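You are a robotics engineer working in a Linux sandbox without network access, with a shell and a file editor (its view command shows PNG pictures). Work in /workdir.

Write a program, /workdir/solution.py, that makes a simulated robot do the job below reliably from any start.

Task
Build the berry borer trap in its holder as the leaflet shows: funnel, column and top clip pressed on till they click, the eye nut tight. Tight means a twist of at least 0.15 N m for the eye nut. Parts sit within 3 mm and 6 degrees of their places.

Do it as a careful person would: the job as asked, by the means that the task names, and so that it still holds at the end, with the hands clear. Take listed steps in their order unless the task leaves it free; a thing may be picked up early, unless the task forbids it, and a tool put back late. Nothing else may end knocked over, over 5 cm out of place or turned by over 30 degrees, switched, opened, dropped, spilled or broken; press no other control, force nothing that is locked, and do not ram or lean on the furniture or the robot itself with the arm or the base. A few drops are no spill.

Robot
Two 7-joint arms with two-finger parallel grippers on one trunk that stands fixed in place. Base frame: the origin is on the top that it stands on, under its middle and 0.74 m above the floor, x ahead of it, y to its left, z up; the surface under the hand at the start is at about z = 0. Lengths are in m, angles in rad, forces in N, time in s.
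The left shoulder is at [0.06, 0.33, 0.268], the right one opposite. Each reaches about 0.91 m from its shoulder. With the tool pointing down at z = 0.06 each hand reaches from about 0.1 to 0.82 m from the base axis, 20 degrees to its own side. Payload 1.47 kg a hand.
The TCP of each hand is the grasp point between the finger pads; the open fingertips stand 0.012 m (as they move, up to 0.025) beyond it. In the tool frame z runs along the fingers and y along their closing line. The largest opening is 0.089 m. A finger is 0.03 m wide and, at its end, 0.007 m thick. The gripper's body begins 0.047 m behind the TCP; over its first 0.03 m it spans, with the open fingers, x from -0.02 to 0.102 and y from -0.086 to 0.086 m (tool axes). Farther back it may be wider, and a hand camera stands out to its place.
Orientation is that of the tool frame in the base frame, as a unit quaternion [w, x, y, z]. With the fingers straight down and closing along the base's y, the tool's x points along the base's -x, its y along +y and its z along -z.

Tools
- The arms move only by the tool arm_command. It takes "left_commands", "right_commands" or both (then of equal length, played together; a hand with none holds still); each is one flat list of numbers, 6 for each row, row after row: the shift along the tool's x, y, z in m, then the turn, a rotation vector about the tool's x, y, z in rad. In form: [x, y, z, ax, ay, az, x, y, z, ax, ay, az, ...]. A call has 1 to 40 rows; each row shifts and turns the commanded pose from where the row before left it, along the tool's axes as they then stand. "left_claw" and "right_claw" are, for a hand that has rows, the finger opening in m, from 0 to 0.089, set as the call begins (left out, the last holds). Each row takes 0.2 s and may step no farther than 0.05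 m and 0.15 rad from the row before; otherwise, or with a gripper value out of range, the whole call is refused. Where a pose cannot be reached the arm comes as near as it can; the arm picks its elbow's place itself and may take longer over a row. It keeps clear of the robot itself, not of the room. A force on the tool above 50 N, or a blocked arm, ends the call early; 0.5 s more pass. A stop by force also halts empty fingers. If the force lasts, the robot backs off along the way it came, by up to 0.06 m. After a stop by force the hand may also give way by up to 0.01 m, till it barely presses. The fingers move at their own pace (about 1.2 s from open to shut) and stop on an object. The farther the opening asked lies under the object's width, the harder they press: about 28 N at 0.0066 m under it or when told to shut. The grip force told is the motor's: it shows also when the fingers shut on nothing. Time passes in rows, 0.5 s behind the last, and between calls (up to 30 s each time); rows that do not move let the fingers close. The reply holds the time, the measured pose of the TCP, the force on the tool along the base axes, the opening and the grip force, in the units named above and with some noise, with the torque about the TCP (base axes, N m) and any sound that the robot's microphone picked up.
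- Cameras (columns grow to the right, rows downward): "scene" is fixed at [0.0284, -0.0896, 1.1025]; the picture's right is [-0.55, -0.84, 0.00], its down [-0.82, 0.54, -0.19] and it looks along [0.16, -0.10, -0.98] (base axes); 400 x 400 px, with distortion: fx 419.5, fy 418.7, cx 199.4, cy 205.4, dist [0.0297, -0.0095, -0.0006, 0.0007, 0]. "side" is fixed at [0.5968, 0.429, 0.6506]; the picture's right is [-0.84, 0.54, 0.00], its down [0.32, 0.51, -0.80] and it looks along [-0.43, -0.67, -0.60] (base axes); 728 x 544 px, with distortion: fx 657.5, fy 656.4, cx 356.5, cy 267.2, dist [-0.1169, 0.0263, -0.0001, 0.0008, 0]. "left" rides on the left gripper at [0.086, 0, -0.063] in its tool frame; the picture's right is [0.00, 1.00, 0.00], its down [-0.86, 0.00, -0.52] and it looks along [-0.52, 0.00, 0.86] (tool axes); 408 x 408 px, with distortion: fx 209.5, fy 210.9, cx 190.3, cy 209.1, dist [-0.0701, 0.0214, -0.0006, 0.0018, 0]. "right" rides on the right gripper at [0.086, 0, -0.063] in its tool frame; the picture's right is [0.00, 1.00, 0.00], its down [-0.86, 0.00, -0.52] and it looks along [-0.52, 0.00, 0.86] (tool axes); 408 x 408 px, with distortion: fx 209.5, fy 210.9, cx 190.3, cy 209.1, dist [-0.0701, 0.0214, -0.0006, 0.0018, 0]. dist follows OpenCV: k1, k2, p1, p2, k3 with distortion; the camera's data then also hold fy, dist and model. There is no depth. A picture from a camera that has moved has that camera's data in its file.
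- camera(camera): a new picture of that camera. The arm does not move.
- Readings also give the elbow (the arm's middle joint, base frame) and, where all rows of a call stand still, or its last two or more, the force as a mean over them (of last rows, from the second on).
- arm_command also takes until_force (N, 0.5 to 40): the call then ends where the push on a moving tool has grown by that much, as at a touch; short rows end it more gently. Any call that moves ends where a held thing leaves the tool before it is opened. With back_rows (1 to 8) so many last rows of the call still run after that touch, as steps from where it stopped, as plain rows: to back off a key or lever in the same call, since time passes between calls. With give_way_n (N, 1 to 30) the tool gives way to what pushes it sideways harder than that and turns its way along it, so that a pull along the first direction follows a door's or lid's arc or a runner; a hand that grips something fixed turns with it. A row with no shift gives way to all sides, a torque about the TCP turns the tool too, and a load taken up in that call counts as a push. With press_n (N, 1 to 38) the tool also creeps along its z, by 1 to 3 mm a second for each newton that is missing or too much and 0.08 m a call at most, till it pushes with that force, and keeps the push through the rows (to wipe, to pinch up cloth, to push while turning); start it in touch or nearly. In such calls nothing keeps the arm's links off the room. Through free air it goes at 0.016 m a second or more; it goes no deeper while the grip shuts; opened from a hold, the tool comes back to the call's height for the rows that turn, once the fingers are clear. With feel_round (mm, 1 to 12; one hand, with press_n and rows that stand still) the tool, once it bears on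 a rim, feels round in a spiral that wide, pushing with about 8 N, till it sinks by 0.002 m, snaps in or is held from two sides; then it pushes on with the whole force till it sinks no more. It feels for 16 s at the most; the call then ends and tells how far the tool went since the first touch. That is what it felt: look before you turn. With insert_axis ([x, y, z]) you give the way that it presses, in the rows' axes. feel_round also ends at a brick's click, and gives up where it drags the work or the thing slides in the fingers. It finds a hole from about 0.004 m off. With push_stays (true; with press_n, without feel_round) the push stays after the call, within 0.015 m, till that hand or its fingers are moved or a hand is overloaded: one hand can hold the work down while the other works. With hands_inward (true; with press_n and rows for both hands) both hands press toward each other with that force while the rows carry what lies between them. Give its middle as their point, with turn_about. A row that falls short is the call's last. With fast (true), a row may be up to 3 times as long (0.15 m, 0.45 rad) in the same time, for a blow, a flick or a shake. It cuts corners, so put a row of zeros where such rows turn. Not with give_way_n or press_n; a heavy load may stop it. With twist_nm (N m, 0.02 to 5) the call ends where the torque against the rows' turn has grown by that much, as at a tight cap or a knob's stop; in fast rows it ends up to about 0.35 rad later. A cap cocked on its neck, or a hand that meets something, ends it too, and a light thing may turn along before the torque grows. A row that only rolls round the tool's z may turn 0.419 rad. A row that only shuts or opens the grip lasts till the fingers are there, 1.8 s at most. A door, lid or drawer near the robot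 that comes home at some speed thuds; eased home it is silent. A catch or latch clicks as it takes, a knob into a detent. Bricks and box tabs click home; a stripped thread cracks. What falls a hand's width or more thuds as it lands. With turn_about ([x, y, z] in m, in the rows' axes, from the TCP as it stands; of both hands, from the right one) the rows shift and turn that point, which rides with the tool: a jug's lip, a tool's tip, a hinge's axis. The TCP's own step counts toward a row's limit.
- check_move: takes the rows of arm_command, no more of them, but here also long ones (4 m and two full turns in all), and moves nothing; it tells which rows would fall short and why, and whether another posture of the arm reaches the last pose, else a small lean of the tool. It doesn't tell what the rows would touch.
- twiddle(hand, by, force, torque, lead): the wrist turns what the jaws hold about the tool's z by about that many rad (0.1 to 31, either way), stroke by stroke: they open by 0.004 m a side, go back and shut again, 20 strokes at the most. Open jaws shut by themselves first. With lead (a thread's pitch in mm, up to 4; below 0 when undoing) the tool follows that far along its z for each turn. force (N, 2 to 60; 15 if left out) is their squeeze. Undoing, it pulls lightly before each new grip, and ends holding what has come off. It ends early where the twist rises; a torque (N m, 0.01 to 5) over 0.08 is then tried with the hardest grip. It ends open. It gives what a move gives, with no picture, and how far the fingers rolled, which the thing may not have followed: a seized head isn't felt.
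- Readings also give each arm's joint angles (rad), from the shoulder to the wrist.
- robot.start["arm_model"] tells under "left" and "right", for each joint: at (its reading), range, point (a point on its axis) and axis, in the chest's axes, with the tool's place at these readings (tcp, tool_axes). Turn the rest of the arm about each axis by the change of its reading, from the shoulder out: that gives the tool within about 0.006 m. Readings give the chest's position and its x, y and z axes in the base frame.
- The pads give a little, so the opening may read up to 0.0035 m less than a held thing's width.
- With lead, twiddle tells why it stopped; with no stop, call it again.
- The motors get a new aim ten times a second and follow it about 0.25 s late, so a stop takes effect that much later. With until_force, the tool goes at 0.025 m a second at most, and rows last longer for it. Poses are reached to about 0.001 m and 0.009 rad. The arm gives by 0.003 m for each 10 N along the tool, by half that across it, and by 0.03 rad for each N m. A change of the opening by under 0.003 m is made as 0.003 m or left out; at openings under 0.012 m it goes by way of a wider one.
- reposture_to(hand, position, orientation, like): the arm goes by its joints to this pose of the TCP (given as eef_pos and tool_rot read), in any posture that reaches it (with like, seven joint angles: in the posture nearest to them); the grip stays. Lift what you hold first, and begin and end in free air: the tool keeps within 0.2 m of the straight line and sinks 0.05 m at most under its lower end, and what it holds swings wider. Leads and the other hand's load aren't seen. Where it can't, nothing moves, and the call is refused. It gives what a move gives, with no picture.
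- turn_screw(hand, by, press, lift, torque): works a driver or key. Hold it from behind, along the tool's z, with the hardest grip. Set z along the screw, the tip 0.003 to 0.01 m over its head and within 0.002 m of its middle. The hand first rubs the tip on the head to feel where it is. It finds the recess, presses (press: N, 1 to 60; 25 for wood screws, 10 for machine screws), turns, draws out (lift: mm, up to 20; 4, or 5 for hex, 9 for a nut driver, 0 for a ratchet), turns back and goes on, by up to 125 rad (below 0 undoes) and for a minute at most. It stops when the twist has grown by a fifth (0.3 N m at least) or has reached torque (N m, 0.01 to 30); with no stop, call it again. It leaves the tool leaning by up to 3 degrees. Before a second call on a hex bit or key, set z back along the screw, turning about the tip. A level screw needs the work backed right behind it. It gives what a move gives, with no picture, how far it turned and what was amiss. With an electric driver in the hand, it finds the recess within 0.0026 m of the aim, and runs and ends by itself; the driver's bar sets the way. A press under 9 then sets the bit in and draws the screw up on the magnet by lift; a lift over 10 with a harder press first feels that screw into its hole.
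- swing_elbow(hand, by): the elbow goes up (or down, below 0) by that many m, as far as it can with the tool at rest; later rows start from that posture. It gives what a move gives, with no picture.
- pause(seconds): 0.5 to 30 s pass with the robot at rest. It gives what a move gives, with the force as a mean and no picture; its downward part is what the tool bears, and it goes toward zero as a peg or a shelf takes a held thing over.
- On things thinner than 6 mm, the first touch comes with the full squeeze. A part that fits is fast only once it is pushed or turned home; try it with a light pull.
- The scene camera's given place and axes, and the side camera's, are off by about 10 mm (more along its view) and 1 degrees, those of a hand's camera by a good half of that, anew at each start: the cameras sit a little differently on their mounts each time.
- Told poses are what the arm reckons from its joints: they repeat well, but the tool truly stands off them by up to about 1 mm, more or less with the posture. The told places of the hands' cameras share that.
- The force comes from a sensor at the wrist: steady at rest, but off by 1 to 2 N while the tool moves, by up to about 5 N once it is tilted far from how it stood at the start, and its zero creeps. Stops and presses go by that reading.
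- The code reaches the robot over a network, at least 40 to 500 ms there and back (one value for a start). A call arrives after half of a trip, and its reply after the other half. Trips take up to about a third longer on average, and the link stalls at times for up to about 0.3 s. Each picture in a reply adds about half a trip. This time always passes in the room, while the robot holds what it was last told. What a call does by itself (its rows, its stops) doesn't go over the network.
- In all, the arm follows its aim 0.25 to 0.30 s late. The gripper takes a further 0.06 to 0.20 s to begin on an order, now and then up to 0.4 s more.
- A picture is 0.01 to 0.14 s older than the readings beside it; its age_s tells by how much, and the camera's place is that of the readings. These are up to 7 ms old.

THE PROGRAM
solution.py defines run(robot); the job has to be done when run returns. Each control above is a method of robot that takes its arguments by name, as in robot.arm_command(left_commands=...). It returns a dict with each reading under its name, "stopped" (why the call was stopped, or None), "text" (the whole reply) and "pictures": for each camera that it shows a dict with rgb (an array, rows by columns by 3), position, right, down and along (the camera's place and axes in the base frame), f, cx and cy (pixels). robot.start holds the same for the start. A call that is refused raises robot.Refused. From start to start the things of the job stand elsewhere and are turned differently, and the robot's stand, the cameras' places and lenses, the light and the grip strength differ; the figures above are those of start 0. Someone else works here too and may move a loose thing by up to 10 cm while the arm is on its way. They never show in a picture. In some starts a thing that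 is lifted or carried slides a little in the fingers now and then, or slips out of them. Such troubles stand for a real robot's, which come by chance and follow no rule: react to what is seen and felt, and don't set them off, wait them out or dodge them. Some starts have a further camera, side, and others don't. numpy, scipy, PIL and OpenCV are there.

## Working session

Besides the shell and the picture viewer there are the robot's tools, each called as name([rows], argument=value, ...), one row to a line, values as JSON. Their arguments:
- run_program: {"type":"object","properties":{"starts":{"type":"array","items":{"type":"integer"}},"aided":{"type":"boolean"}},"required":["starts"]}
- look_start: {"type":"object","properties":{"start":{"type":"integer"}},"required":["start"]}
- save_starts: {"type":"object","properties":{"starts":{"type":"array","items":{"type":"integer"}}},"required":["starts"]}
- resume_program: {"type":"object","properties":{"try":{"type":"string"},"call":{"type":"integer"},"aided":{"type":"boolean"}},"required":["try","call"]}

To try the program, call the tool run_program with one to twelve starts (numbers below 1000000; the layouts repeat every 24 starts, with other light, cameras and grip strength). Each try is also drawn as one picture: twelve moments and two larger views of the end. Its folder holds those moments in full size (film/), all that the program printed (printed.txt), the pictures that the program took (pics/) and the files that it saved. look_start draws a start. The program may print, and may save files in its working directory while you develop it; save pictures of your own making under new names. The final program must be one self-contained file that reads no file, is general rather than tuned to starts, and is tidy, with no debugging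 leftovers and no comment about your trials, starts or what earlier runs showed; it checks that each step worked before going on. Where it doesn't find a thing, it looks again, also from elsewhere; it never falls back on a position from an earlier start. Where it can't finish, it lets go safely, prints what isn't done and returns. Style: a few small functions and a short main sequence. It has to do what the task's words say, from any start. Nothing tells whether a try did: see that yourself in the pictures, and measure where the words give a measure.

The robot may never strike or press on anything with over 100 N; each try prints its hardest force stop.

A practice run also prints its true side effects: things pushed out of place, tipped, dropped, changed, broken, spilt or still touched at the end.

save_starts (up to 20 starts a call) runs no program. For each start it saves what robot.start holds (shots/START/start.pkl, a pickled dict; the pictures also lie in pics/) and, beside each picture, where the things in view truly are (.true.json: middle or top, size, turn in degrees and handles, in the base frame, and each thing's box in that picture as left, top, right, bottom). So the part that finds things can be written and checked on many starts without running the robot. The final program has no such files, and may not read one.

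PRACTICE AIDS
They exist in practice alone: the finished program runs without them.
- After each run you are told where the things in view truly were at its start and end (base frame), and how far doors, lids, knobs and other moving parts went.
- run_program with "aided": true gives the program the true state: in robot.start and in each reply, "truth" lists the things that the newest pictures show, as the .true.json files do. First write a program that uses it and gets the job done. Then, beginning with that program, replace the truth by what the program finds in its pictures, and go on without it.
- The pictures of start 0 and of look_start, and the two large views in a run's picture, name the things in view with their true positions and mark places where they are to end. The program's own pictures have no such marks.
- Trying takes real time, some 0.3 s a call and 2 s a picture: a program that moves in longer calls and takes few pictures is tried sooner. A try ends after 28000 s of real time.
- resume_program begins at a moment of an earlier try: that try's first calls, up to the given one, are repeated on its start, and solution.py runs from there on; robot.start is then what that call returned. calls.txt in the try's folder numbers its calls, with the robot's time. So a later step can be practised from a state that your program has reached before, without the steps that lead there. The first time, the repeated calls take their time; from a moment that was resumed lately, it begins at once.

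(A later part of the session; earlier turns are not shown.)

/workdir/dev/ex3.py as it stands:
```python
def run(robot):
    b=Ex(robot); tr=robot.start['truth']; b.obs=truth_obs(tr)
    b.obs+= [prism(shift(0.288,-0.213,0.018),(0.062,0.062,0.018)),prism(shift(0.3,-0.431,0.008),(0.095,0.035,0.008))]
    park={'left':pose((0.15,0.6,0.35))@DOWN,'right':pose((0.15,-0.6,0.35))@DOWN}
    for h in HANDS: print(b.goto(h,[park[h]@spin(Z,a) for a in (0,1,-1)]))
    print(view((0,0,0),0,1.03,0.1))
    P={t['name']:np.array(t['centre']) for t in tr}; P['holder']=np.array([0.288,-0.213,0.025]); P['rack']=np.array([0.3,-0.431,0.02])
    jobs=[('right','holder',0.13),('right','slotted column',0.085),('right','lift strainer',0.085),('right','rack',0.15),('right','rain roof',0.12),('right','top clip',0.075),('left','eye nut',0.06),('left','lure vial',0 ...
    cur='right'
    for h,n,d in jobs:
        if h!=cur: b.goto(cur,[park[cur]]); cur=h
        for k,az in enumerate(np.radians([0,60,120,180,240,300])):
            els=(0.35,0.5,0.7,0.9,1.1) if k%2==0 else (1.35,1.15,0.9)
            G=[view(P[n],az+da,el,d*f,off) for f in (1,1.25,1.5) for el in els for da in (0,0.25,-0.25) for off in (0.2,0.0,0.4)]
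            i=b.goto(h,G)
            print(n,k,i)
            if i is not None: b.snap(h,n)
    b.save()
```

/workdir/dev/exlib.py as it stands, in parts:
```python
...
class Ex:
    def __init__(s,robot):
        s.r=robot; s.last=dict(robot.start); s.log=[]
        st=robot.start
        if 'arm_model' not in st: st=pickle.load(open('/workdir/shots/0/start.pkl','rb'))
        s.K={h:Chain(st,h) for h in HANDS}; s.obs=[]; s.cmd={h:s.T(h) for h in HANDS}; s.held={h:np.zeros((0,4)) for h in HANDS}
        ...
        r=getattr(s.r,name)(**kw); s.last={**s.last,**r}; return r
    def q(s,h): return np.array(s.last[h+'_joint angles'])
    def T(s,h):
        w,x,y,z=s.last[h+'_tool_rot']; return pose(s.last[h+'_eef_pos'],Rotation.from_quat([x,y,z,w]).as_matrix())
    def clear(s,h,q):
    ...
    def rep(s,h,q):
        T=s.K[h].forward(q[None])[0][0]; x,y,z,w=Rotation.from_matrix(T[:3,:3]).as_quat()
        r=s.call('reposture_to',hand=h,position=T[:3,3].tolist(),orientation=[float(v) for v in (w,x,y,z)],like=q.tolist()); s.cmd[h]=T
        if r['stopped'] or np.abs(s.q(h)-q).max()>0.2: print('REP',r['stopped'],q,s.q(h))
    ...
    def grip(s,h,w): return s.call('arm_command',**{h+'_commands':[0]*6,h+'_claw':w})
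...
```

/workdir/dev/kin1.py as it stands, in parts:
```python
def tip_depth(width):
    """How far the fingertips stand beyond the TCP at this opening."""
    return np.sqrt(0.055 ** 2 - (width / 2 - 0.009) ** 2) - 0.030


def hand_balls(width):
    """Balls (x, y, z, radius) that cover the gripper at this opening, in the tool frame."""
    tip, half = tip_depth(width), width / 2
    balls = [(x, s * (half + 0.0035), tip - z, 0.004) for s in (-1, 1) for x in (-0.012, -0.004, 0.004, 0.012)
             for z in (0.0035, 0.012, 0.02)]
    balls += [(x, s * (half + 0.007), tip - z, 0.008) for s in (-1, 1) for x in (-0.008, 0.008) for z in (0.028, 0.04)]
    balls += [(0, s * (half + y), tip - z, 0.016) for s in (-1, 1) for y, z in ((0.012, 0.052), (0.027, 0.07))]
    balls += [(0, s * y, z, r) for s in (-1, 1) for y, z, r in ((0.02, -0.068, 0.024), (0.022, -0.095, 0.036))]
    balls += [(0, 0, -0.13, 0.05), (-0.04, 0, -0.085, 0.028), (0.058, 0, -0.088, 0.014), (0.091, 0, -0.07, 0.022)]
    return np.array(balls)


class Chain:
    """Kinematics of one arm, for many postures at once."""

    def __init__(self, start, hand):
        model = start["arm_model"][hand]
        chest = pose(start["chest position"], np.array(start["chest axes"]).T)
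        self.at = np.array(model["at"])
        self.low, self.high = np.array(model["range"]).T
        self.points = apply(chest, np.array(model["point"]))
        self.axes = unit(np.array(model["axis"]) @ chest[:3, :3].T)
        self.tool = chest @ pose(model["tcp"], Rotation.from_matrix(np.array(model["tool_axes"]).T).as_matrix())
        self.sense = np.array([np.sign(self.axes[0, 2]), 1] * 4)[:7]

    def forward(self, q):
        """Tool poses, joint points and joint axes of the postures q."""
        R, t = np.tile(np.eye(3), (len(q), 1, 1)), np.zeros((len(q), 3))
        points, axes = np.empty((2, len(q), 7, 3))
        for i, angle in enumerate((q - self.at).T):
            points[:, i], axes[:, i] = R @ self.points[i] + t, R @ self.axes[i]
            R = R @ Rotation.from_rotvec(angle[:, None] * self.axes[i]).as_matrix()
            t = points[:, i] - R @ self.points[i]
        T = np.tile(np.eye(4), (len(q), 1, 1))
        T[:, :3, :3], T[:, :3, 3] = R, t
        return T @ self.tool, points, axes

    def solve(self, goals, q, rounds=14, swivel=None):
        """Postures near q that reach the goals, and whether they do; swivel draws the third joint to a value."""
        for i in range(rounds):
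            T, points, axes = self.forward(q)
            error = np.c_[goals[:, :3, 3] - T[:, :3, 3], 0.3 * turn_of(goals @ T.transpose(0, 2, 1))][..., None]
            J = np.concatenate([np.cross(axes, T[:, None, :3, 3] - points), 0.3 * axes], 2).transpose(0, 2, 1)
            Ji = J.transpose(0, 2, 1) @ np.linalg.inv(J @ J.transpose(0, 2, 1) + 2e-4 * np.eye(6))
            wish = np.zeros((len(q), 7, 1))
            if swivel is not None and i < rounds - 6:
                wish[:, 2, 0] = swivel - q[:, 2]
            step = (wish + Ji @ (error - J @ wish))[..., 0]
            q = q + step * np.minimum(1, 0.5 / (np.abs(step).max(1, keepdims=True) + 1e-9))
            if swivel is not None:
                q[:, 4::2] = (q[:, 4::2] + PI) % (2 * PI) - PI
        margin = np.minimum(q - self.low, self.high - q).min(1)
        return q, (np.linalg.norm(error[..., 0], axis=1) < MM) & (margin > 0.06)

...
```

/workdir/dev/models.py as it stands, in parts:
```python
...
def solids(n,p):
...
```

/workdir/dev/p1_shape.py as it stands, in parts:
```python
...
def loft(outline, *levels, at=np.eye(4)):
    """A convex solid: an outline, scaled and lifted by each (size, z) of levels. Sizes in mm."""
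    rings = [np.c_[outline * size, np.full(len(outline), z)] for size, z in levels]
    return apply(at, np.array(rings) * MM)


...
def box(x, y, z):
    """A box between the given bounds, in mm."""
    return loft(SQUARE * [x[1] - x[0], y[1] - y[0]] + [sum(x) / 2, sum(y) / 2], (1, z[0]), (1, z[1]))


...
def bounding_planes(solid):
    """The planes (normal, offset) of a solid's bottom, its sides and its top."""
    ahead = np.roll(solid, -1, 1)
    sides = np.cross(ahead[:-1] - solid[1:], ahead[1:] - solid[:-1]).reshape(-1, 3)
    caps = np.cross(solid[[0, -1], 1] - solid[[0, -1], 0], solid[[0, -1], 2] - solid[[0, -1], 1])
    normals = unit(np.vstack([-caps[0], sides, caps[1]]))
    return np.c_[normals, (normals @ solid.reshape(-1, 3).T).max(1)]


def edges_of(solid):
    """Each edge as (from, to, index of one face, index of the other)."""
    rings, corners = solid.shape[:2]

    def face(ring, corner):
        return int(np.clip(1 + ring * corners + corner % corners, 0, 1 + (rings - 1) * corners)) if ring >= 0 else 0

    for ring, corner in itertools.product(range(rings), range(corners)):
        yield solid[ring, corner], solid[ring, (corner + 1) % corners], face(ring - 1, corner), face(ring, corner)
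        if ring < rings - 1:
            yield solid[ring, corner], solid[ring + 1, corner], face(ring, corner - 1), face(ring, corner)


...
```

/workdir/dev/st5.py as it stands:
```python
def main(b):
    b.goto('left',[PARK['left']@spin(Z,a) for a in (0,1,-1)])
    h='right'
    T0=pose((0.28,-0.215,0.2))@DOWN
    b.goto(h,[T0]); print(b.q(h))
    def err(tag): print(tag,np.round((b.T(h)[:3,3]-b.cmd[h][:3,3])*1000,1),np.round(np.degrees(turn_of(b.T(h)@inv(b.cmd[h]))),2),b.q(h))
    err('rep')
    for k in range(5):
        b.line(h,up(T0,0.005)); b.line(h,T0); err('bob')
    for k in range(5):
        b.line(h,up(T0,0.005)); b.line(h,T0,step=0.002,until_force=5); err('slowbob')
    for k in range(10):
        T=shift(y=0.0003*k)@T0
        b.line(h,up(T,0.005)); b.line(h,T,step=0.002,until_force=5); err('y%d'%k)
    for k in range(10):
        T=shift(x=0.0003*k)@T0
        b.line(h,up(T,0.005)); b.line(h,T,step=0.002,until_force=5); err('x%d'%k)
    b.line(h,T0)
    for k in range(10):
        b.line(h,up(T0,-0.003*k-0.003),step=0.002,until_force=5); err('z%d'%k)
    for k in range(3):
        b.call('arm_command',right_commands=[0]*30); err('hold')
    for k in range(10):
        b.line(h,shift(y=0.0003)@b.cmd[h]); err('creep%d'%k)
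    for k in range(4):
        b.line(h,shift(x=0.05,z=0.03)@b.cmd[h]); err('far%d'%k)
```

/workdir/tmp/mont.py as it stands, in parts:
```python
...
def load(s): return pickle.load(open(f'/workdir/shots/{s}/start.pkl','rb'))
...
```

View /workdir/tmp/a.png

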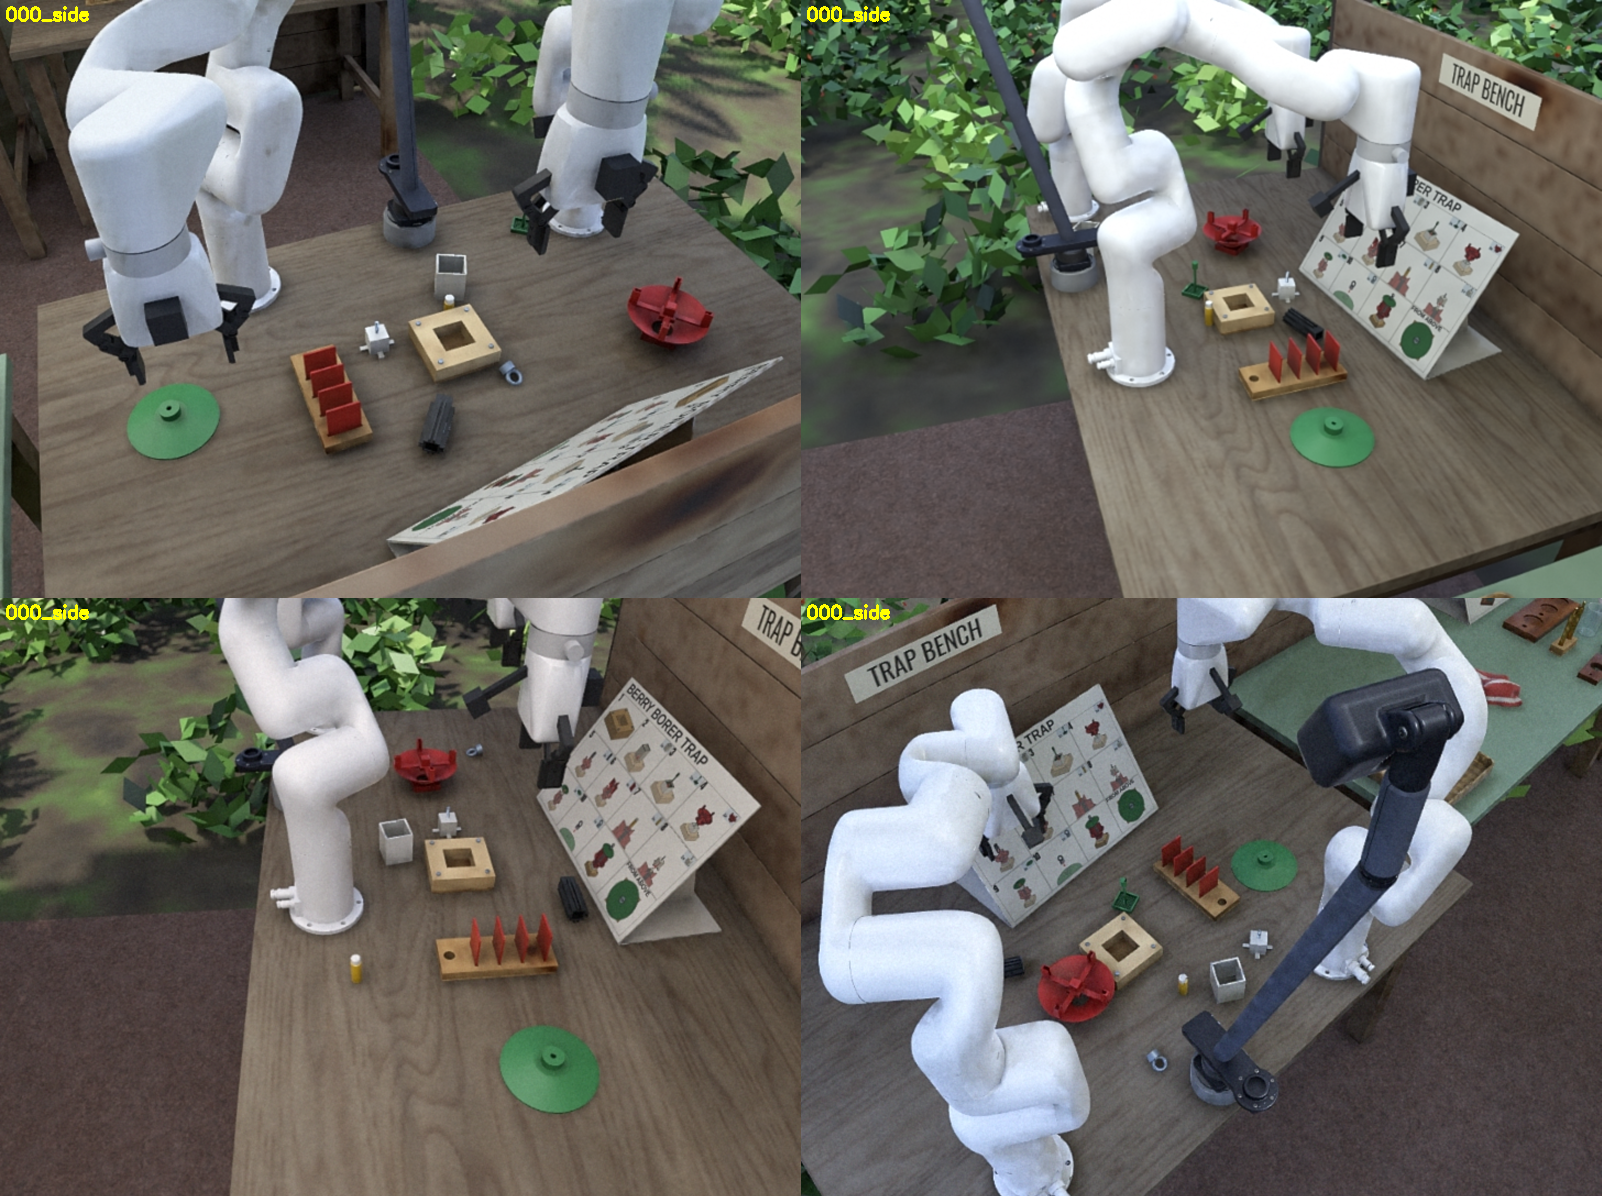

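```bash
cd /workdir && mkdir -p old src && cp -r dev/* old/ && cat > src/a_poses.py <<'E'
"""Build the berry borer trap in its holder.

Every thing is a small solid model whose edges are fitted to the pictures of the hand cameras.
One hand sets a part while the other watches from the side, so the part is aligned to its seat
as both are seen; a part that lies the wrong way round is passed from hand to hand.
"""
import itertools
from dataclasses import dataclass
from functools import cached_property

import cv2
import numpy as np
from scipy import ndimage
from scipy.sparse.csgraph import dijkstra
from scipy.spatial.distance import cdist
from scipy.spatial.transform import Rotation

PI = np.pi
MM = 0.001
DEG = PI / 180
X, Y, Z = np.eye(3)


class Trouble(Exception):
    """A step did not go as planned."""


# ---------------------------------------------------------------- poses (4 x 4 matrices, or stacks of them)

def unit(v):
    return v / np.linalg.norm(v, axis=-1, keepdims=True)


def pose(position=(0, 0, 0), turn=(0, 0, 0)):
    """The pose at a position, turned by a rotation vector or a rotation matrix."""
    T = np.eye(4)
    T[:3, :3] = turn if np.ndim(turn) == 2 else cv2.Rodrigues(np.array(turn, float))[0]
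    T[:3, 3] = position
    return T


def shift(x=0.0, y=0.0, z=0.0):
    return pose((x, y, z))


def spin(axis, angle):
    return pose(turn=axis * angle)


def spins(count):
    return np.array([spin(Z, 2 * PI * k / count) for k in range(count)])


inv = np.linalg.inv


def apply(T, points):
    return points @ T[:3, :3].T + T[:3, 3]


def turn_of(T):
    return Rotation.from_matrix(T[..., :3, :3]).as_rotvec()


def lean_of(T, upright=Z):
    """The angle between a pose's z axis and a direction."""
    return np.arccos(np.clip(T[..., :3, 2] @ upright, -1, 1))


def gap(A, B):
    """Distance and angle between two poses."""
    return np.linalg.norm(A[..., :3, 3] - B[..., :3, 3], axis=-1), np.linalg.norm(turn_of(inv(A) @ B), axis=-1)


def between(A, B, share):
    """The pose that share of the straight way from A to B."""
    return pose(A[:3, 3] + share * (B[:3, 3] - A[:3, 3]), (A @ pose(turn=share * turn_of(inv(A) @ B)))[:3, :3])


DOWN = spin(X, PI)

E
cat > src/b_shapes.py <<'E'

# ---------------------------------------------------------------- solids

def polygon(corners):
    angles = np.arange(corners) * 2 * PI / corners
    return np.c_[np.cos(angles), np.sin(angles)] / 2


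SQUARE, ROUND, DISC = np.array([[1, -1], [1, 1], [-1, 1], [-1, -1]]) / 2, polygon(24), polygon(48)


def loft(outline, *levels):
    """A convex solid: an outline, scaled and lifted by each (size, z) of levels. Sizes in mm."""
    return np.array([np.c_[outline * size, np.full(len(outline), z)] for size, z in levels]) * MM


def box(x, y, z):
    """A box between the given bounds, in mm."""
    return loft(SQUARE * [x[1] - x[0], y[1] - y[0]] + [sum(x) / 2, sum(y) / 2], (1, z[0]), (1, z[1]))


def fourfold(*solids):
    return [apply(turn, solid) for turn in spins(4) for solid in solids]


def tube(outer, inner, z):
    return fourfold(box((inner / 2, outer / 2), (-outer / 2, outer / 2), z))


def hoop(radius, thickness, z):
    """A ring that stands in the x-z plane, as twelve straight pieces."""
    section = loft(polygon(12), (thickness, 0))[0] + radius * MM * X
    sections = [apply(shift(z=z * MM) @ spin(Y, -k * PI / 6), section) for k in range(13)]
    return [np.array(pair) for pair in zip(sections, sections[1:])]


def bounding_planes(solid):
    """The planes (normal, offset) of a solid's bottom, its sides and its top."""
    ahead = np.roll(solid, -1, 1)
    sides = np.cross(ahead[:-1] - solid[1:], ahead[1:] - solid[:-1]).reshape(-1, 3)
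    caps = np.cross(solid[[0, -1], 1] - solid[[0, -1], 0], solid[[0, -1], 2] - solid[[0, -1], 1])
    normals = unit(np.vstack([-caps[0], sides, caps[1]]))
    return np.c_[normals, (normals @ solid.reshape(-1, 3).T).max(1)]


def edges_of(solid):
    """Each edge as (from, to, index of one face, index of the other)."""
    rings, corners = solid.shape[:2]

    def face(ring, corner):
        return min(1 + ring * corners + corner % corners, 1 + (rings - 1) * corners) if ring >= 0 else 0

    for ring, corner in itertools.product(range(rings), range(corners)):
        yield solid[ring, corner], solid[ring, (corner + 1) % corners], face(ring - 1, corner), face(ring, corner)
        if ring < rings - 1:
            yield solid[ring, corner], solid[ring + 1, corner], face(ring, corner - 1), face(ring, corner)


class Shape:
    """A union of convex solids."""

    def __init__(self, *solids):
        self.solids = solids
        planes = [bounding_planes(solid) for solid in solids]
        self.normals, self.offsets = np.vstack(planes)[:, :3], np.vstack(planes)[:, 3]
        self.starts = np.cumsum([0] + [len(p) for p in planes[:-1]])
        self.corners = np.vstack([solid.reshape(-1, 3) for solid in solids])
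        self.low, self.high = self.corners.min(0), self.corners.max(0)
        self.middle, self.radius = (self.low + self.high) / 2, np.linalg.norm(self.high - self.low) / 2

    def box_distance(self, points):
        outside = np.maximum(self.low - points, points - self.high)
        return np.linalg.norm(np.maximum(outside, 0), axis=-1) + np.minimum(outside.max(-1), 0)

    def distance(self, points):
        """A close lower bound of each point's distance, below zero inside."""
        return np.maximum.reduceat(points @ self.normals.T - self.offsets, self.starts, axis=1).min(1)

    def hides(self, points, eye, margin):
        """Whether the shape, grown by a margin, lies between each point and the eye."""
        rate = (eye - points) @ self.normals.T + 1e-12
        share = (self.offsets + margin - points @ self.normals.T) / rate
        enter = np.maximum.reduceat(np.where(rate < 0, share, 0), self.starts, axis=1)
        leave = np.minimum.reduceat(np.where(rate > 0, share, 1), self.starts, axis=1)
        return (np.maximum(enter, 0) < np.minimum(leave, 1)).any(1)

    @cached_property
    def edges(self):
        """Points along the free edges, each with its edge's direction and the normals of its two faces."""
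        samples = []
        for solid, start in zip(self.solids, self.starts):
            for a, b, i, j in edges_of(solid):
                count = max(1, round(np.linalg.norm(b - a) / (1 * MM + self.radius / 40)))
                faces = self.normals[start + i], self.normals[start + j]
                samples += [(a + (b - a) * (k + 0.5) / count, unit(b - a), *faces) for k in range(count)]
        points, along, first, second = samples = np.array(samples).transpose(1, 0, 2)
        free = [self.distance(points + 0.2 * MM * (one - 0.4 * other)) > 0
                for one, other in ((first, second), (second, first))]
        return samples[:, free[0] & free[1]]

    def outline(self, eye):
        """The edge points that show from the eye as a contour or a sharp crease, and their directions."""
        points, along, first, second = self.edges
        a, b = ((eye - points) * first).sum(1), ((eye - points) * second).sum(1)
        crease = (np.minimum(a, b) > 0) & ((first * second).sum(1) < 0.5)
        index = np.flatnonzero((a * b < 0) | crease)
        index = index[~self.hides(points[index], eye, -0.1 * MM)]
        return points[index], along[index]

    @cached_property
    def filling(self):
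        """Points spread through the inside."""
        points = np.random.default_rng(0).uniform(self.low, self.high, (4000, 3))
        return points[self.distance(points) < 0][:60]

    @cached_property
    def balls(self):
        """Balls (x, y, z, radius) that cover the shape."""
        points = np.vstack([self.corners, self.edges[0]])
        cells = np.unique(np.floor((points - self.middle) / (0.3 * self.radius)), axis=0, return_inverse=True)[1]
        groups = [points[cells.ravel() == cell] for cell in range(cells.max() + 1)]
        return np.array([(*g.mean(0), np.linalg.norm(g - g.mean(0), axis=1).max()) for g in groups])

E
cat > src/c_things.py <<'E'

# ---------------------------------------------------------------- the gripper

def tip_depth(width):
    """How far the fingertips stand beyond the TCP at this opening."""
    return np.sqrt(0.055 ** 2 - (width / 2 - 0.009) ** 2) - 0.030


def hand_balls(width):
    """Balls (x, y, z, radius) that cover the gripper at this opening, in the tool frame."""
    tip, half = tip_depth(width) / MM, width / 2 / MM
    finger = [(x, half + 3.5, tip - z, 3.5) for x in (-11.5, -4, 4, 11.5) for z in (3.5, 11, 19)]
    finger += [(x, half + 8, tip - z, 8) for x in (-7, 7) for z in (28, 40)]
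    side = np.array(finger + [(0, half + 12, tip - 52, 16), (0, half + 24, tip - 70, 16),
                              (0, 20, -68, 24), (0, 22, -95, 36)])
    middle = [(0, 0, -130, 50), (-40, 0, -85, 28), (58, 0, -88, 14), (91, 0, -70, 22)]
    return np.vstack([side, side * [1, -1, 1, 1], middle]) * MM


def carried(poses, balls):
    """Balls given in a frame, at each pose of that frame."""
    centres = balls[:, :3] @ np.swapaxes(poses[..., :3, :3], -1, -2) + poses[..., None, :3, 3]
    return np.concatenate([centres, np.broadcast_to(balls[:, 3:], centres.shape[:-1] + (1,))], -1)


def room_between(balls, others):
    """The least distance between two sets of balls, for each row of them."""
    distance = np.linalg.norm(balls[..., :, None, :3] - others[..., None, :, :3], axis=-1)
    return (distance - balls[..., :, None, 3] - others[..., None, :, 3]).min((-1, -2))


def room_among(balls, things, enough=0.05):
    """The least distance between a set of balls and some things, for each row of balls."""
    least = np.full(balls.shape[:-1], enough)
    for thing in things:
        centres, reach = apply(inv(thing.pose), balls[..., :3]), balls[..., 3] + thing.kind.berth
        rough = thing.kind.bulk.box_distance(centres) - reach
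        near = rough < least
        fine = np.maximum(rough[near], thing.kind.bulk.distance(centres[near]) - reach[near])
        least[near] = np.minimum(least[near], fine)
    return least.min(-1)


# ---------------------------------------------------------------- the things of the job

@dataclass(eq=False)
class Grip:
    tool: np.ndarray  # the tool's pose in the thing's frame
    width: float
    cost: float


@dataclass(eq=False)
class Kind:
    """A kind of thing, in its own frame: z up from its foot."""
    name: str
    shape: Shape
    colour: tuple = ()
    symmetry: int = 4  # how many turns about z look alike
    tilts: tuple = ()  # the ways it can lie other than upright: (degrees about z, then degrees of tipping)
    pinches: tuple = ()  # where fingers can hold it: (height, closing axis, width, bite, cost), in mm
    berth: float = 0.0  # how much wider the arms keep from it
    bulk: Shape = None  # what the arms keep from, where that is more than what is seen

    def __post_init__(self):
        self.bulk = self.bulk or self.shape

    @cached_property
    def rests(self):
        """Its poses at rest on the bench, with its middle over the origin."""
        turns = [spin(X, tip * DEG) @ spin(Z, about * DEG) @ pose(-self.shape.middle)
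                 for about, tip in ((0, 0),) + self.tilts]
        return [shift(z=-apply(turn, self.shape.corners)[:, 2].min()) @ turn for turn in turns]

    @cached_property
    def grips(self):
        """Grips from all sides of each pinch that leave the rest of the thing untouched."""
        grips = []
        for height, axis, width, bite, cost in self.pinches:
            straight = pose(height * MM * Z, np.c_[np.cross(axis, -Z), axis, -Z])
            for angle, flip, aside, share in itertools.product(range(0, 360, 15), spins(2), (0, -9, 9), (1, 0.55)):
                tip = straight @ spin(Y, angle * DEG) @ flip @ shift(aside * MM, 0, share * bite * MM)
                grips.append(Grip(tip @ shift(z=-tip_depth(width * MM)), width * MM,
                                  cost + 0.04 * abs(aside) + 1.2 * (1 - share)))
        alone = [Thing(self, np.eye(4))]
        return [grip for grip in grips
                if room_among(carried(grip.tool, hand_balls(grip.width + 2 * MM)), alone, 2 * MM) > 0.2 * MM]


@dataclass(eq=False)
class Thing:
    kind: Kind
    pose: np.ndarray

    @property
    def middle(self):
        return apply(self.pose, self.kind.shape.middle)


WHITE, RED, GREEN, WOOD, YELLOW, BLACK, STEEL = range(7)

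HOLDER = Kind("holder", Shape(*tube(110, 51.6, (8, 33)), loft(SQUARE, (106, 0), (106, 8.1))), WOOD)
RACK = Kind("rack", Shape(box((-35, 35), (-90, 90), (0, 20))), WOOD, 2)
SHEET = shift(y=-0.0965) @ spin(X, 63 * DEG)
LEAFLET = Kind("leaflet", Shape(apply(SHEET, box((-210, 210), (0, 297), (-2, 0)))), WHITE, 1, berth=6 * MM,
               bulk=Shape(np.array([box((-210, 210), (-97, 97), (0, 0))[0], box((-210, 210), (38, 44), (265, 265))[0]])))
JAR = Kind("catch jar", Shape(*tube(50, 44.6, (0, 62)), loft(SQUARE, (48, 0.1), (48, 4))), WHITE,
           tilts=((0, 90), (0, 180)), pinches=((50, Y, 50, 14, 0), (14, Y, 50, 14, 0.5)))
STRAINER = Kind("lift strainer", Shape(*tube(42, 36, (0, 9)), loft(SQUARE, (40, 0.1), (40, 2)),
                                       loft(ROUND, (6, 1), (6, 62)), loft(ROUND, (9, 61), (13, 63), (13, 76), (9, 78))),
                GREEN, tilts=((0, 102),), pinches=((70, Y, 13, 8, 0), (30, Y, 6, 10, 0.5), (4.5, Y, 42, 8, 1)))
FUNNEL = Kind("funnel", Shape(loft(SQUARE, (57, 0), (57, 14.4)), loft(DISC, (43, 14), (43, 23.6)),
                              loft(DISC, (43, 23.5), (134, 49.7)), loft(SQUARE, (26, 48), (26, 50)),
                              loft(SQUARE, (17, 49), (17, 66.4), (13.5, 68.2)),
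                              *fourfold(box((0, 65.3), (-5, 5), (48.7, 50)), box((62.3, 65.3), (-4.8, 4.8), (49, 76)),
                                        box((52, 65.3), (1.8, 4.8), (49, 76)), box((52, 65.3), (-4.8, -1.8), (49, 76)))),
              RED, tilts=((0, 52), (0, 180)), pinches=((60, Y, 17, 8.5, 0), (7, Y, 57, 6, 0.5)))
COLUMN = Kind("column", Shape(*tube(24, 18.4, (0, 85)), *fourfold(box((11, 18), (1.85, 4.85), (0, 73)),
                                                                 box((11, 18), (-4.85, -1.85), (0, 73)))),
              BLACK, tilts=((0, 90), (0, 180)), pinches=((60, Y, 36, 10, 0), (42, Y, 36, 10, 0.3), (18, Y, 36, 10, 0.5)))
VANE = Kind("vane", Shape(box((-24.5, 24.5), (-1.5, 1.5), (0, 72))), RED, 2, tilts=((0, 90),),
            pinches=((56, Y, 3, 12, 0), (16, Y, 3, 12, 0.5), (18, X, 49, 1.6, 1), (54, X, 49, 1.6, 1)))
VIAL = Kind("lure vial", Shape(loft(ROUND, (16, 0), (16, 42)), loft(ROUND, (14, 41), (14, 50.3), (10.6, 52))), YELLOW, 12,
            tilts=((0, 90), (0, 180)), pinches=((37, Y, 16, 7, 0), (10, Y, 16, 7, 0.5)))
CLIP = Kind("top clip", Shape(loft(SQUARE, (31, 0), (31, 33)), loft(ROUND, (6, 32), (6, 57)),
                              *fourfold(box((0, 28), (-4, 4), (0, 3.5)))),
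            WHITE, tilts=((0, 112), (45, 90)), pinches=((22, Y, 31, 12, 0), (48, Y, 6, 8, 0.8)))
ROOF = Kind("rain roof", Shape(loft(DISC, (136, 0), (136, 3), (38, 20)), loft(ROUND, (30, 19), (30, 31))), GREEN, 12,
            tilts=((0, 180), (0, 152)), pinches=((27, Y, 30, 5.5, 0),))
NUT = Kind("eye nut", Shape(loft(ROUND, (22, 0), (22, 13)), *hoop(11, 6, 24.2)), STEEL, 2, tilts=((0, 110),),
           pinches=((26, Y, 6, 9, 0), (7, X, 22, 7, 0.5)))

BENCH = Kind("bench", Shape(box((-2000, 2000), (-2000, 2000), (-100, 0))))
CLUTTER = Kind("whatever is not yet found", Shape(box((-2000, 2000), (-2000, 2000), (0, 90))))
WALL = Kind("wall", Shape(box((-2000, 2000), (0, 300), (0, 650))))
MAST = Kind("camera mast", Shape(loft(ROUND, (105, 0), (105, 90)), box((-125, 55), (-35, 35), (80, 120)),
                                 apply(shift(-0.02, 0, 0.1) @ spin(Y, -0.38), box((-25, 25), (-25, 25), (0, 900)))),
            berth=12 * MM)

E
cat > tmp/base2.py <<'E'
import sys,glob,json,os,pickle,time
for f in sorted(glob.glob('/workdir/src/[a-y]_*.py')): exec(compile(open(f).read(),f,'exec'))
np.set_printoptions(precision=4,suppress=True,linewidth=170)
KINDS=[v for v in list(globals().values()) if isinstance(v,Kind)]
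def runlog(n,name='log.pkl'): return pickle.load(open(glob.glob(f'/workdir/runs/{n}*/{name}')[0],'rb'))
E
cat > tmp/t.py <<'E'
exec(open('/workdir/tmp/base2.py').read())
for k in KINDS:
    if k.colour==(): continue
    t=time.time(); e=k.shape.edges; t1=time.time(); g=k.grips; t2=time.time()
    p,a=k.shape.outline(np.array([0.1,-0.15,0.2])); t3=time.time()
    print(k.name,len(k.shape.offsets),e.shape[1],len(p),len(k.shape.filling),len(k.shape.balls),len(g),'%.2f %.2f %.4f'%(t1-t,t2-t1,t3-t2), [round(r[2,3]*1000,1) for r in k.rests], all(k.shape.distance(s.reshape(-1,3).mean(0)[None])[0]<0 for s in k.shape.solids))
E
python3 tmp/t.py | sed 's/np.float64//g'
```

```text
holder 30 740 532 60 48 0 0.01 0.00 0.0005 [(0.0)] True
rack 6 316 237 60 40 0 0.00 0.00 0.0002 [(0.0)] True
leaflet 6 388 192 60 16 0 0.00 0.00 0.0001 [(0.9)] True
catch jar 30 592 402 60 40 392 0.01 0.06 0.0004 [(0.0), (25.0), (62.0)] True
lift strainer 130 1272 301 60 36 628 0.02 0.12 0.0012 [(0.0), (22.4)] True
funnel 218 1656 502 60 60 184 0.04 0.10 0.0035 [(0.0), (22.5), (76.0)] True
column 72 1104 604 60 72 688 0.02 0.09 0.0012 [(0.0), (18.0), (85.0)] True
vane 6 232 174 60 32 952 0.00 0.11 0.0002 [(0.0), (1.5)] True
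lure vial 76 816 100 60 32 542 0.01 0.06 0.0002 [(0.0), (8.0), (52.0)] True
top clip 56 588 228 60 40 264 0.02 0.11 0.0005 [(0.0), (27.3), (22.6)] True
rain roof 124 1200 233 60 44 68 0.04 0.04 0.0004 [(0.0), (31.0), (34.6)] True
eye nut 194 738 148 60 56 244 0.01 0.06 0.0005 [(0.0), (15.0)] True
```

```bash
cd /workdir && cat > src/e_arms.py <<'E'

# ---------------------------------------------------------------- arms

CAMERA = pose((0.086, 0, -0.063), unit(np.array([[0, 1, 0], [-0.856, 0, -0.517], [-0.517, 0, 0.856]])).T)


class Chain:
    """Kinematics of one arm, for many postures at once."""

    def __init__(self, start, hand):
        model = start["arm_model"][hand]
        chest = pose(start["chest position"], np.array(start["chest axes"]).T)
        self.at, (self.low, self.high) = np.array(model["at"]), np.array(model["range"]).T
        self.points = apply(chest, np.array(model["point"]))
        self.axes = unit(np.array(model["axis"]) @ chest[:3, :3].T)
        self.tool = chest @ pose(model["tcp"], Rotation.from_matrix(np.array(model["tool_axes"]).T).as_matrix())
        x, y, _ = self.points[0]
        self.base = np.array([(x, y, z, 0.066) for z in (0, 0.05, 0.1, 0.15, 0.2)] + [(x - 0.075, y, 0.03, 0.035)])

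    def forward(self, q):
        """Tool poses, joint points and joint axes of the postures q."""
        R, t = np.tile(np.eye(3), (len(q), 1, 1)), np.zeros((len(q), 3))
        points, axes = np.empty((2, len(q), 7, 3))
        for i, angle in enumerate((q - self.at).T):
            points[:, i], axes[:, i] = R @ self.points[i] + t, R @ self.axes[i]
            R = R @ Rotation.from_rotvec(angle[:, None] * self.axes[i]).as_matrix()
            t = points[:, i] - R @ self.points[i]
        T = np.tile(np.eye(4), (len(q), 1, 1))
        T[:, :3, :3], T[:, :3, 3] = R, t
        return T @ self.tool, points, axes

    def spare(self, q):
        """How far each posture is from the nearest joint limit."""
        return np.minimum(q - self.low, self.high - q).min(-1)

    def solve(self, goals, q, rounds=10, swivel=None):
        """Postures near q that reach the goals, and whether they do; swivel draws the third joint to a value."""
        for i in range(rounds):
            T, points, axes = self.forward(q)
            error = np.c_[goals[:, :3, 3] - T[:, :3, 3], 0.3 * turn_of(goals @ T.transpose(0, 2, 1))][..., None]
            J = np.concatenate([np.cross(axes, T[:, None, :3, 3] - points), 0.3 * axes], 2).transpose(0, 2, 1)
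            wish = np.zeros((len(q), 7, 1))
            if swivel is not None and i < rounds - 6:
                wish[:, 2, 0] = swivel - q[:, 2]
            Jt = J.transpose(0, 2, 1)
            step = (wish + Jt @ np.linalg.solve(J @ Jt + 2e-4 * np.eye(6), error - J @ wish))[..., 0]
            q = q + step * np.minimum(1, 0.5 / (np.abs(step).max(1, keepdims=True) + 1e-9))
            if swivel is not None:
                q[:, 4::2] = (q[:, 4::2] + PI) % (2 * PI) - PI
        return q, (np.linalg.norm(error[..., 0], axis=1) < MM) & (self.spare(q) > 0.07)

    def postures(self, goals):
        """Postures that reach the goals, with several elbow swivels and wrist flips, and their goals' indices."""
        index, swivel, flip = np.array(list(itertools.product(range(len(goals)), (0, -0.6, 0.6), (0, 1)))).T
        index, sense = index.astype(int), np.sign(self.axes[0, 2])
        wrist = goals[index, :3, 3] - 0.25 * goals[index, :3, 2] - self.points[0]
        q = np.tile([0, -0.2, 0, 1.8, 0, 1.4, 0], (len(index), 1))
        q[:, 0] = (np.arctan2(wrist[:, 1], wrist[:, 0]) - 0.9 * swivel) * sense
        q[:, 2], q[:, 4], q[:, 5] = swivel * sense, flip * PI, 1.4 - 2.4 * flip
        roll = self.forward(q)[0][:, :3, :3].transpose(0, 2, 1) @ goals[index, :3, :3]
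        q[:, 6] = np.arctan2(roll[:, 1, 0] - roll[:, 0, 1], roll[:, 0, 0] + roll[:, 1, 1]) * sense
        q, good = self.solve(goals[index], q, 22, swivel * sense)
        return index[good], q[good]

    def links(self, q):
        """The tool poses, and balls that cover the shoulder and upper arm, the forearm, and the wrist."""
        T, p, a = self.forward(q)
        upper = [(p[:, 1] + s * a[:, 1], 0.068) for s in (-0.035, 0.035)]
        upper += [(p[:, 1] + s * (p[:, 3] - p[:, 1]), 0.085) for s in (0.35, 0.7)]
        fore = [(p[:, 3] + s * (p[:, 5] - p[:, 3]), r) for s, r in ((0, 0.1), (0.25, 0.1), (0.5, 0.085), (0.75, 0.08))]
        wrist = [(p[:, 5], 0.075)] + [(p[:, 6] - s * T[:, :3, 2], 0.055) for s in (0.1, 0.04)]
        return T, *(np.stack([np.c_[c, np.full(len(q), r)] for c, r in part], 1) for part in (upper, fore, wrist))


class Arm:
    """One arm with its gripper and its camera."""

    def __init__(self, cell, hand):
        self.cell, self.hand, self.chain = cell, hand, Chain(cell.state, hand)
        self.aim = self.tool  # the commanded pose, from which rows count
        self.mount = Slack((4 * MM, 4 * MM, 10 * MM), 0.7)  # how the camera truly sits
        self.load = self.hold = None  # the held thing, and its pose in the tool frame

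    def reading(self, name):
        return np.array(self.cell.state[f"{self.hand}_{name}"])

    @property
    def other(self):
        return next(arm for arm in self.cell.arms if arm is not self)

    @property
    def tool(self):
        return pose(self.reading("eef_pos"), Rotation.from_quat(np.roll(self.reading("tool_rot"), -1)).as_matrix())

    @property
    def posture(self):
        return self.reading("joint angles")

    def tool_balls(self):
        balls = hand_balls(self.reading("width"))
        return np.vstack([balls, carried(self.hold, self.load.kind.shape.balls)]) if self.load else balls

    def body(self, q=None, tool_balls=None):
        """Balls that cover the arm, its hand and its load: as it stands, or in given postures."""
        T, *links = self.chain.links(self.posture[None] if q is None else q)
        balls = np.concatenate([*links, carried(T, self.tool_balls() if tool_balls is None else tool_balls)], 1)
        return balls[0] if q is None else balls

    def room(self, q, tool_balls, things, beside=None):
        """For each posture, the least distance to some things, to the robot itself and to further balls."""
        T, upper, fore, wrist = self.chain.links(q)
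        hand = np.concatenate([wrist, carried(T, tool_balls)], 1)
        moving = np.concatenate([upper[:, 2:], fore, hand], 1)
        stand = self.other.body()[:2] + [0, 0, 0, 0.03]
        beside = np.vstack([self.other.chain.base, stand] + ([] if beside is None else [beside]))
        return np.min([room_among(moving, things), room_between(moving, beside), room_between(hand, self.chain.base),
                       room_between(hand, upper), room_between(hand[:, 3:], fore[:, :3]) + 0.03], 0)

    def reach(self, goals, tool_balls, things, beside=None, onward=()):
        """The best posture for each goal, and its cost: infinite where there is none.

        The poses in onward, one stack for each, have to be reached in short straight moves from the goals.
        """
        index, q = self.chain.postures(goals)
        best, costs = np.zeros((len(goals), 7)), np.full(len(goals), np.inf)
        if len(q):
            room, spare = self.room(q, tool_balls, things, beside), self.chain.spare(q)
            for poses in onward:
                further, good = self.chain.solve(poses[index], q)
                good &= np.abs(further - q).max(1) < 0.8
                room = np.minimum(room, np.where(good, self.room(further, tool_balls, things, beside), -1))
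                spare = np.minimum(spare, self.chain.spare(further))
            cost = (0.4 * np.abs(q[:, 2]) + 0.1 * np.abs(q[:, 4]) + 0.03 * np.abs(q - self.posture).sum(1)
                    + 3 * np.maximum(0.3 - spare, 0) + 40 * np.maximum(0.025 - room, 0) + np.where(room > 0, 0, np.inf))
            order = np.argsort(-cost)
            best[index[order]], costs[index[order]] = q[order], cost[order]
        return best, costs

    def call(self, control, **arguments):
        reply = self.cell.call(control, **arguments)
        if self.load:
            self.load.pose = self.tool @ self.hold
        return reply

    def rows(self, goal, step=0.025):
        distance, angle = gap(self.aim, goal)
        count = int(np.clip(np.ceil(max(distance / step, angle / 0.1)), 1, 40))
        way = [between(self.aim, goal, i / count) for i in range(count + 1)]
        rows = [inv(a) @ b for a, b in zip(way, way[1:])]
        return {f"{self.hand}_commands": [float(v) for row in rows for v in (*row[:3, 3], *turn_of(row))]}

    def glide(self, goal, step=0.025, **options):
        """Move straight toward a pose; tells why the move was stopped, if it was."""
        stopped = self.call("arm_command", **self.rows(goal, step), **options)["stopped"]
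        self.aim = between(goal, self.tool, 0.3 if gap(goal, self.tool)[0] < 1.2 * MM else 1)
        return stopped

    def move(self, goal):
        """Move straight to a pose through free air."""
        stopped = self.glide(goal)
        if stopped or gap(goal, self.tool)[0] > 5 * MM:
            raise Trouble(f"the {self.hand} hand did not get there ({stopped or 'out of reach'})")

    def touch(self, goal, force):
        """Move slowly toward a pose, till something pushes back; tells whether it did."""
        return bool(self.glide(goal, 4 * MM, until_force=force))

    def grip(self, width):
        self.glide(self.aim, **{f"{self.hand}_claw": float(np.clip(width, 0, 0.089))})

    def way_is_free(self, a, b, ends, room_at):
        """Whether the joints may run straight from a to b; the room asked for shrinks toward the journey's ends."""
        q = np.linspace(a, b, int(np.abs(a - b).max() / 0.04) + 3)
        path = self.chain.forward(q)[0][:, :3, 3]
        astray = cdist(path, np.linspace(path[0], path[-1], 20)).min(1).max()
        if astray > 0.17 or path[:, 2].min() < min(path[0, 2], path[-1, 2]) - 0.04:
            return False
        need = np.min([room - 2 * MM + 0.15 * np.linalg.norm(path - place, axis=1) for place, room in ends], 0)
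        return (room_at(q) > np.minimum(need, 0.025)).all()

    def waypoints(self, goal, count):
        """Postures to travel by: both ends raised and drawn in, and others scattered between them."""
        ends = np.array([self.posture, goal])
        T = self.chain.forward(ends)[0]
        inward = np.array([0.35, self.chain.points[0, 1] / 2, 0]) - T[:, :3, 3] * [1, 1, 0]
        raised = [pose(rise * Z + pull * inward[i]) @ T[i] for i in (0, 1) for rise in (0.05, 0.12, 0.22)
                  for pull in (0, 0.4)]
        q, good = self.chain.solve(np.array(raised), np.repeat(ends, 6, 0))
        anchors, random = np.vstack([ends, q[good]]), np.random.default_rng(count)
        a, b = random.choice(anchors, (2, count))
        scattered = a + random.uniform(size=(count, 1)) * (b - a) + random.normal(0, 0.3, (count, 7))
        return np.vstack([anchors, scattered[self.chain.spare(scattered) > 0.07]])

    def go_by_joints(self, q):
        T = self.chain.forward(q[None])[0][0]
        quaternion = np.roll(Rotation.from_matrix(T[:3, :3]).as_quat(), 1)
        reply = self.call("reposture_to", hand=self.hand, position=T[:3, 3].tolist(),
                          orientation=quaternion.tolist(), like=q.tolist())
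        self.aim = between(T, self.tool, 0.3 if gap(T, self.tool)[0] < 1.2 * MM else 1)
        if reply["stopped"]:
            raise Trouble(f"the {self.hand} arm was stopped on its way ({reply['stopped']})")

    def find_way(self, goal, count):
        """Take the shortest free way over some waypoints to a posture; tells whether there was one."""
        balls, things, beside = self.tool_balls(), self.cell.obstacles(self.load), self.other.body()

        def room_at(q):
            return self.room(q, balls, things, beside)

        nodes = self.waypoints(goal, count)
        room = room_at(nodes)
        ends = list(zip(self.chain.forward(nodes[:2])[0][:, :3, 3], room[:2]))
        nodes = np.vstack([nodes[:2], nodes[2:][room[2:] > 0.01]])
        lengths, here, free = cdist(*[nodes * [1.5, 1.5, 1, 1, 0.6, 0.6, 0.3]] * 2) + 0.5, 0, set()
        for _ in range(4 * count):
            toward, way = dijkstra(lengths, indices=1, return_predecessors=True)[1], [here]
            while toward[way[-1]] >= 0:
                way.append(toward[way[-1]])
            if way[-1] != 1 or here == 1:
                break
            leg = next((leg for leg in zip(way, way[1:]) if leg not in free), None)
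            if leg and self.way_is_free(*nodes[list(leg)], ends, room_at):
                free.add(leg)
            elif leg:
                lengths[leg] = lengths[leg[::-1]] = np.inf
            else:
                try:
                    self.go_by_joints(nodes[way[1]])
                    here = way[1]
                except self.cell.robot.Refused:
                    lengths[here, way[1]] = lengths[way[1], here] = np.inf
        return here == 1

    def travel(self, goal, alone=True):
        """Go to a posture; where it is to work alone, the other arm makes way first."""
        if np.abs(goal - self.posture).max() < 0.01:
            return
        if alone and room_between(self.body(goal[None])[0], self.other.body()) < 0.08:
            self.other.retire()
        if not self.find_way(goal, 20):
            if alone:
                self.other.retire()
            if not self.find_way(goal, 120):
                raise Trouble(f"the {self.hand} arm found no free way")

    def go_to_any(self, goals, costs=0.0, beside=None):
        """Go to the most convenient of some tool poses that can be reached."""
        q, cost = self.reach(goals, self.tool_balls(), self.cell.obstacles(self.load), beside)
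        cost = cost + costs
        for best in np.argsort(cost)[:min(3, np.isfinite(cost).sum())]:
            try:
                return self.travel(q[best], alone=beside is None)
            except Trouble as trouble:
                print(trouble)
        raise Trouble(f"the {self.hand} arm reaches none of the places it should go to")

    def retire(self):
        """Go up and to the arm's own side, out of the other's way."""
        side = np.sign(self.chain.points[0, 1])
        swings = np.radians([75, 55, 95, 35, 115, 135, 15])
        goals = [pose(self.chain.points[0] * [1, 1, 0], side * swing * Z) @ shift(0.3, 0, 0.35) @ DOWN
                 @ spin(Z, roll) for swing in swings for roll in (0, 1.5, -1.5)]
        self.go_to_any(np.array(goals), np.repeat(np.arange(len(swings)), 3) * 0.3, self.other.body())

    def look(self):
        hands = np.vstack([carried(self.tool, hand_balls(self.reading("width"))[:-2]),
                           carried(self.other.tool, hand_balls(self.other.reading("width"))), self.other.body()[:11]])
        return View(self.cell.call("camera", camera=self.hand)["pictures"][self.hand], self.mount, hands)


def viewpoints(target, azimuths, elevations, distances):
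    """Tool poses from which the camera has the target in the free part of its picture."""
    return np.array([pose(target) @ spin(Z, azimuth - PI / 2) @ spin(X, PI / 2 + elevation) @ shift(z=-distance)
                     @ spin(Z, roll) @ spin(X, -0.15) @ inv(CAMERA)
                     for azimuth, elevation, distance, roll in itertools.product(azimuths, elevations, distances, (0, PI))])

E
cat > src/d_sight.py <<'E'

# ---------------------------------------------------------------- sight

class Slack:
    """How far a pose may be off, along and about the axes of a frame, and the correction found so far."""

    def __init__(self, metres, degrees):
        self.spread = np.r_[np.broadcast_to(metres, 3), np.broadcast_to(degrees, 3) * DEG]
        self.found = np.zeros(6)

    @property
    def pose(self):
        return pose(self.found[:3], self.found[3:])


class View:
    """A picture of a hand camera, with the robot's hands as they stood."""

    def __init__(self, picture, mount, hands):
        self.picture, self.mount, self.hands = picture, mount, hands

E
cat > src/f_cell.py <<'E'

# ---------------------------------------------------------------- the work cell

class Cell:
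    """The robot and what is known of its surroundings."""

    def __init__(self, robot):
        self.robot, self.state = robot, dict(robot.start)
        self.arms = [Arm(self, "left"), Arm(self, "right")]
        self.things = []
        self.surroundings = [Thing(kind, np.eye(4)) for kind in (BENCH, MAST, CLUTTER)]

    def call(self, control, **arguments):
        reply = getattr(self.robot, control)(**arguments)
        self.state.update(reply)
        return reply

    def obstacles(self, *but):
        return self.surroundings + [thing for thing in self.things if thing not in but]

E
cat > tmp/t.py <<'E'
exec(open('/workdir/tmp/base2.py').read())
T=viewpoints(np.array([0,0,0.]),[0,1],[0.5],[0.3])
for t in T: print(t@CAMERA)
E
python3 tmp/t.py
```

```text
[[ 0.     -0.3429 -0.9394  0.2633]
 [-1.     -0.     -0.      0.    ]
 [ 0.      0.9394 -0.3429  0.1438]
 [ 0.      0.      0.      1.    ]]
[[-0.      0.6052 -0.7961  0.2633]
 [ 1.      0.     -0.      0.    ]
 [ 0.     -0.7961 -0.6052  0.1438]
 [ 0.      0.      0.      1.    ]]
[[ 0.8415 -0.1853 -0.5075  0.1422]
 [-0.5403 -0.2885 -0.7905  0.2215]
 [ 0.      0.9394 -0.3429  0.1438]
 [ 0.      0.      0.      1.    ]]
[[-0.8415  0.327  -0.4301  0.1422]
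 [ 0.5403  0.5092 -0.6699  0.2215]
 [ 0.     -0.7961 -0.6052  0.1438]
 [ 0.      0.      0.      1.    ]]
```

```bash
cd /workdir && cat > dev/collect1.py <<'E'
import pickle
def run(robot):
    cell=Cell(robot); L=[]
    cell.surroundings[2]=Thing(CLUTTER,shift(z=0.19))
    for arm in cell.arms: arm.glide(shift(z=0.4-arm.tool[2,3])@arm.aim)
    for k,roll in enumerate(spins(4)):
        for arm in cell.arms:
            arm.go_to_any((shift(0.32,0.62*arm.chain.points[0,1],0.4)@spin(Z,0.3)@roll@DOWN)[None],beside=arm.other.body()) if k else arm.go_to_any((shift(0.32,0.62*arm.chain.points[0,1],0.4)@spin(Z,0.3)@roll@DOWN)[None],beside=np.zeros((0,4)))
        for arm in cell.arms:
            v=arm.look(); L.append(dict(cam=arm.hand,pic=v.picture,hands=v.hands,truth=cell.state['truth']))
    pickle.dump(L,open('log.pkl','wb'))
E
cat src/[a-f]_*.py dev/collect1.py > solution.py
```

```text
(no output)
```

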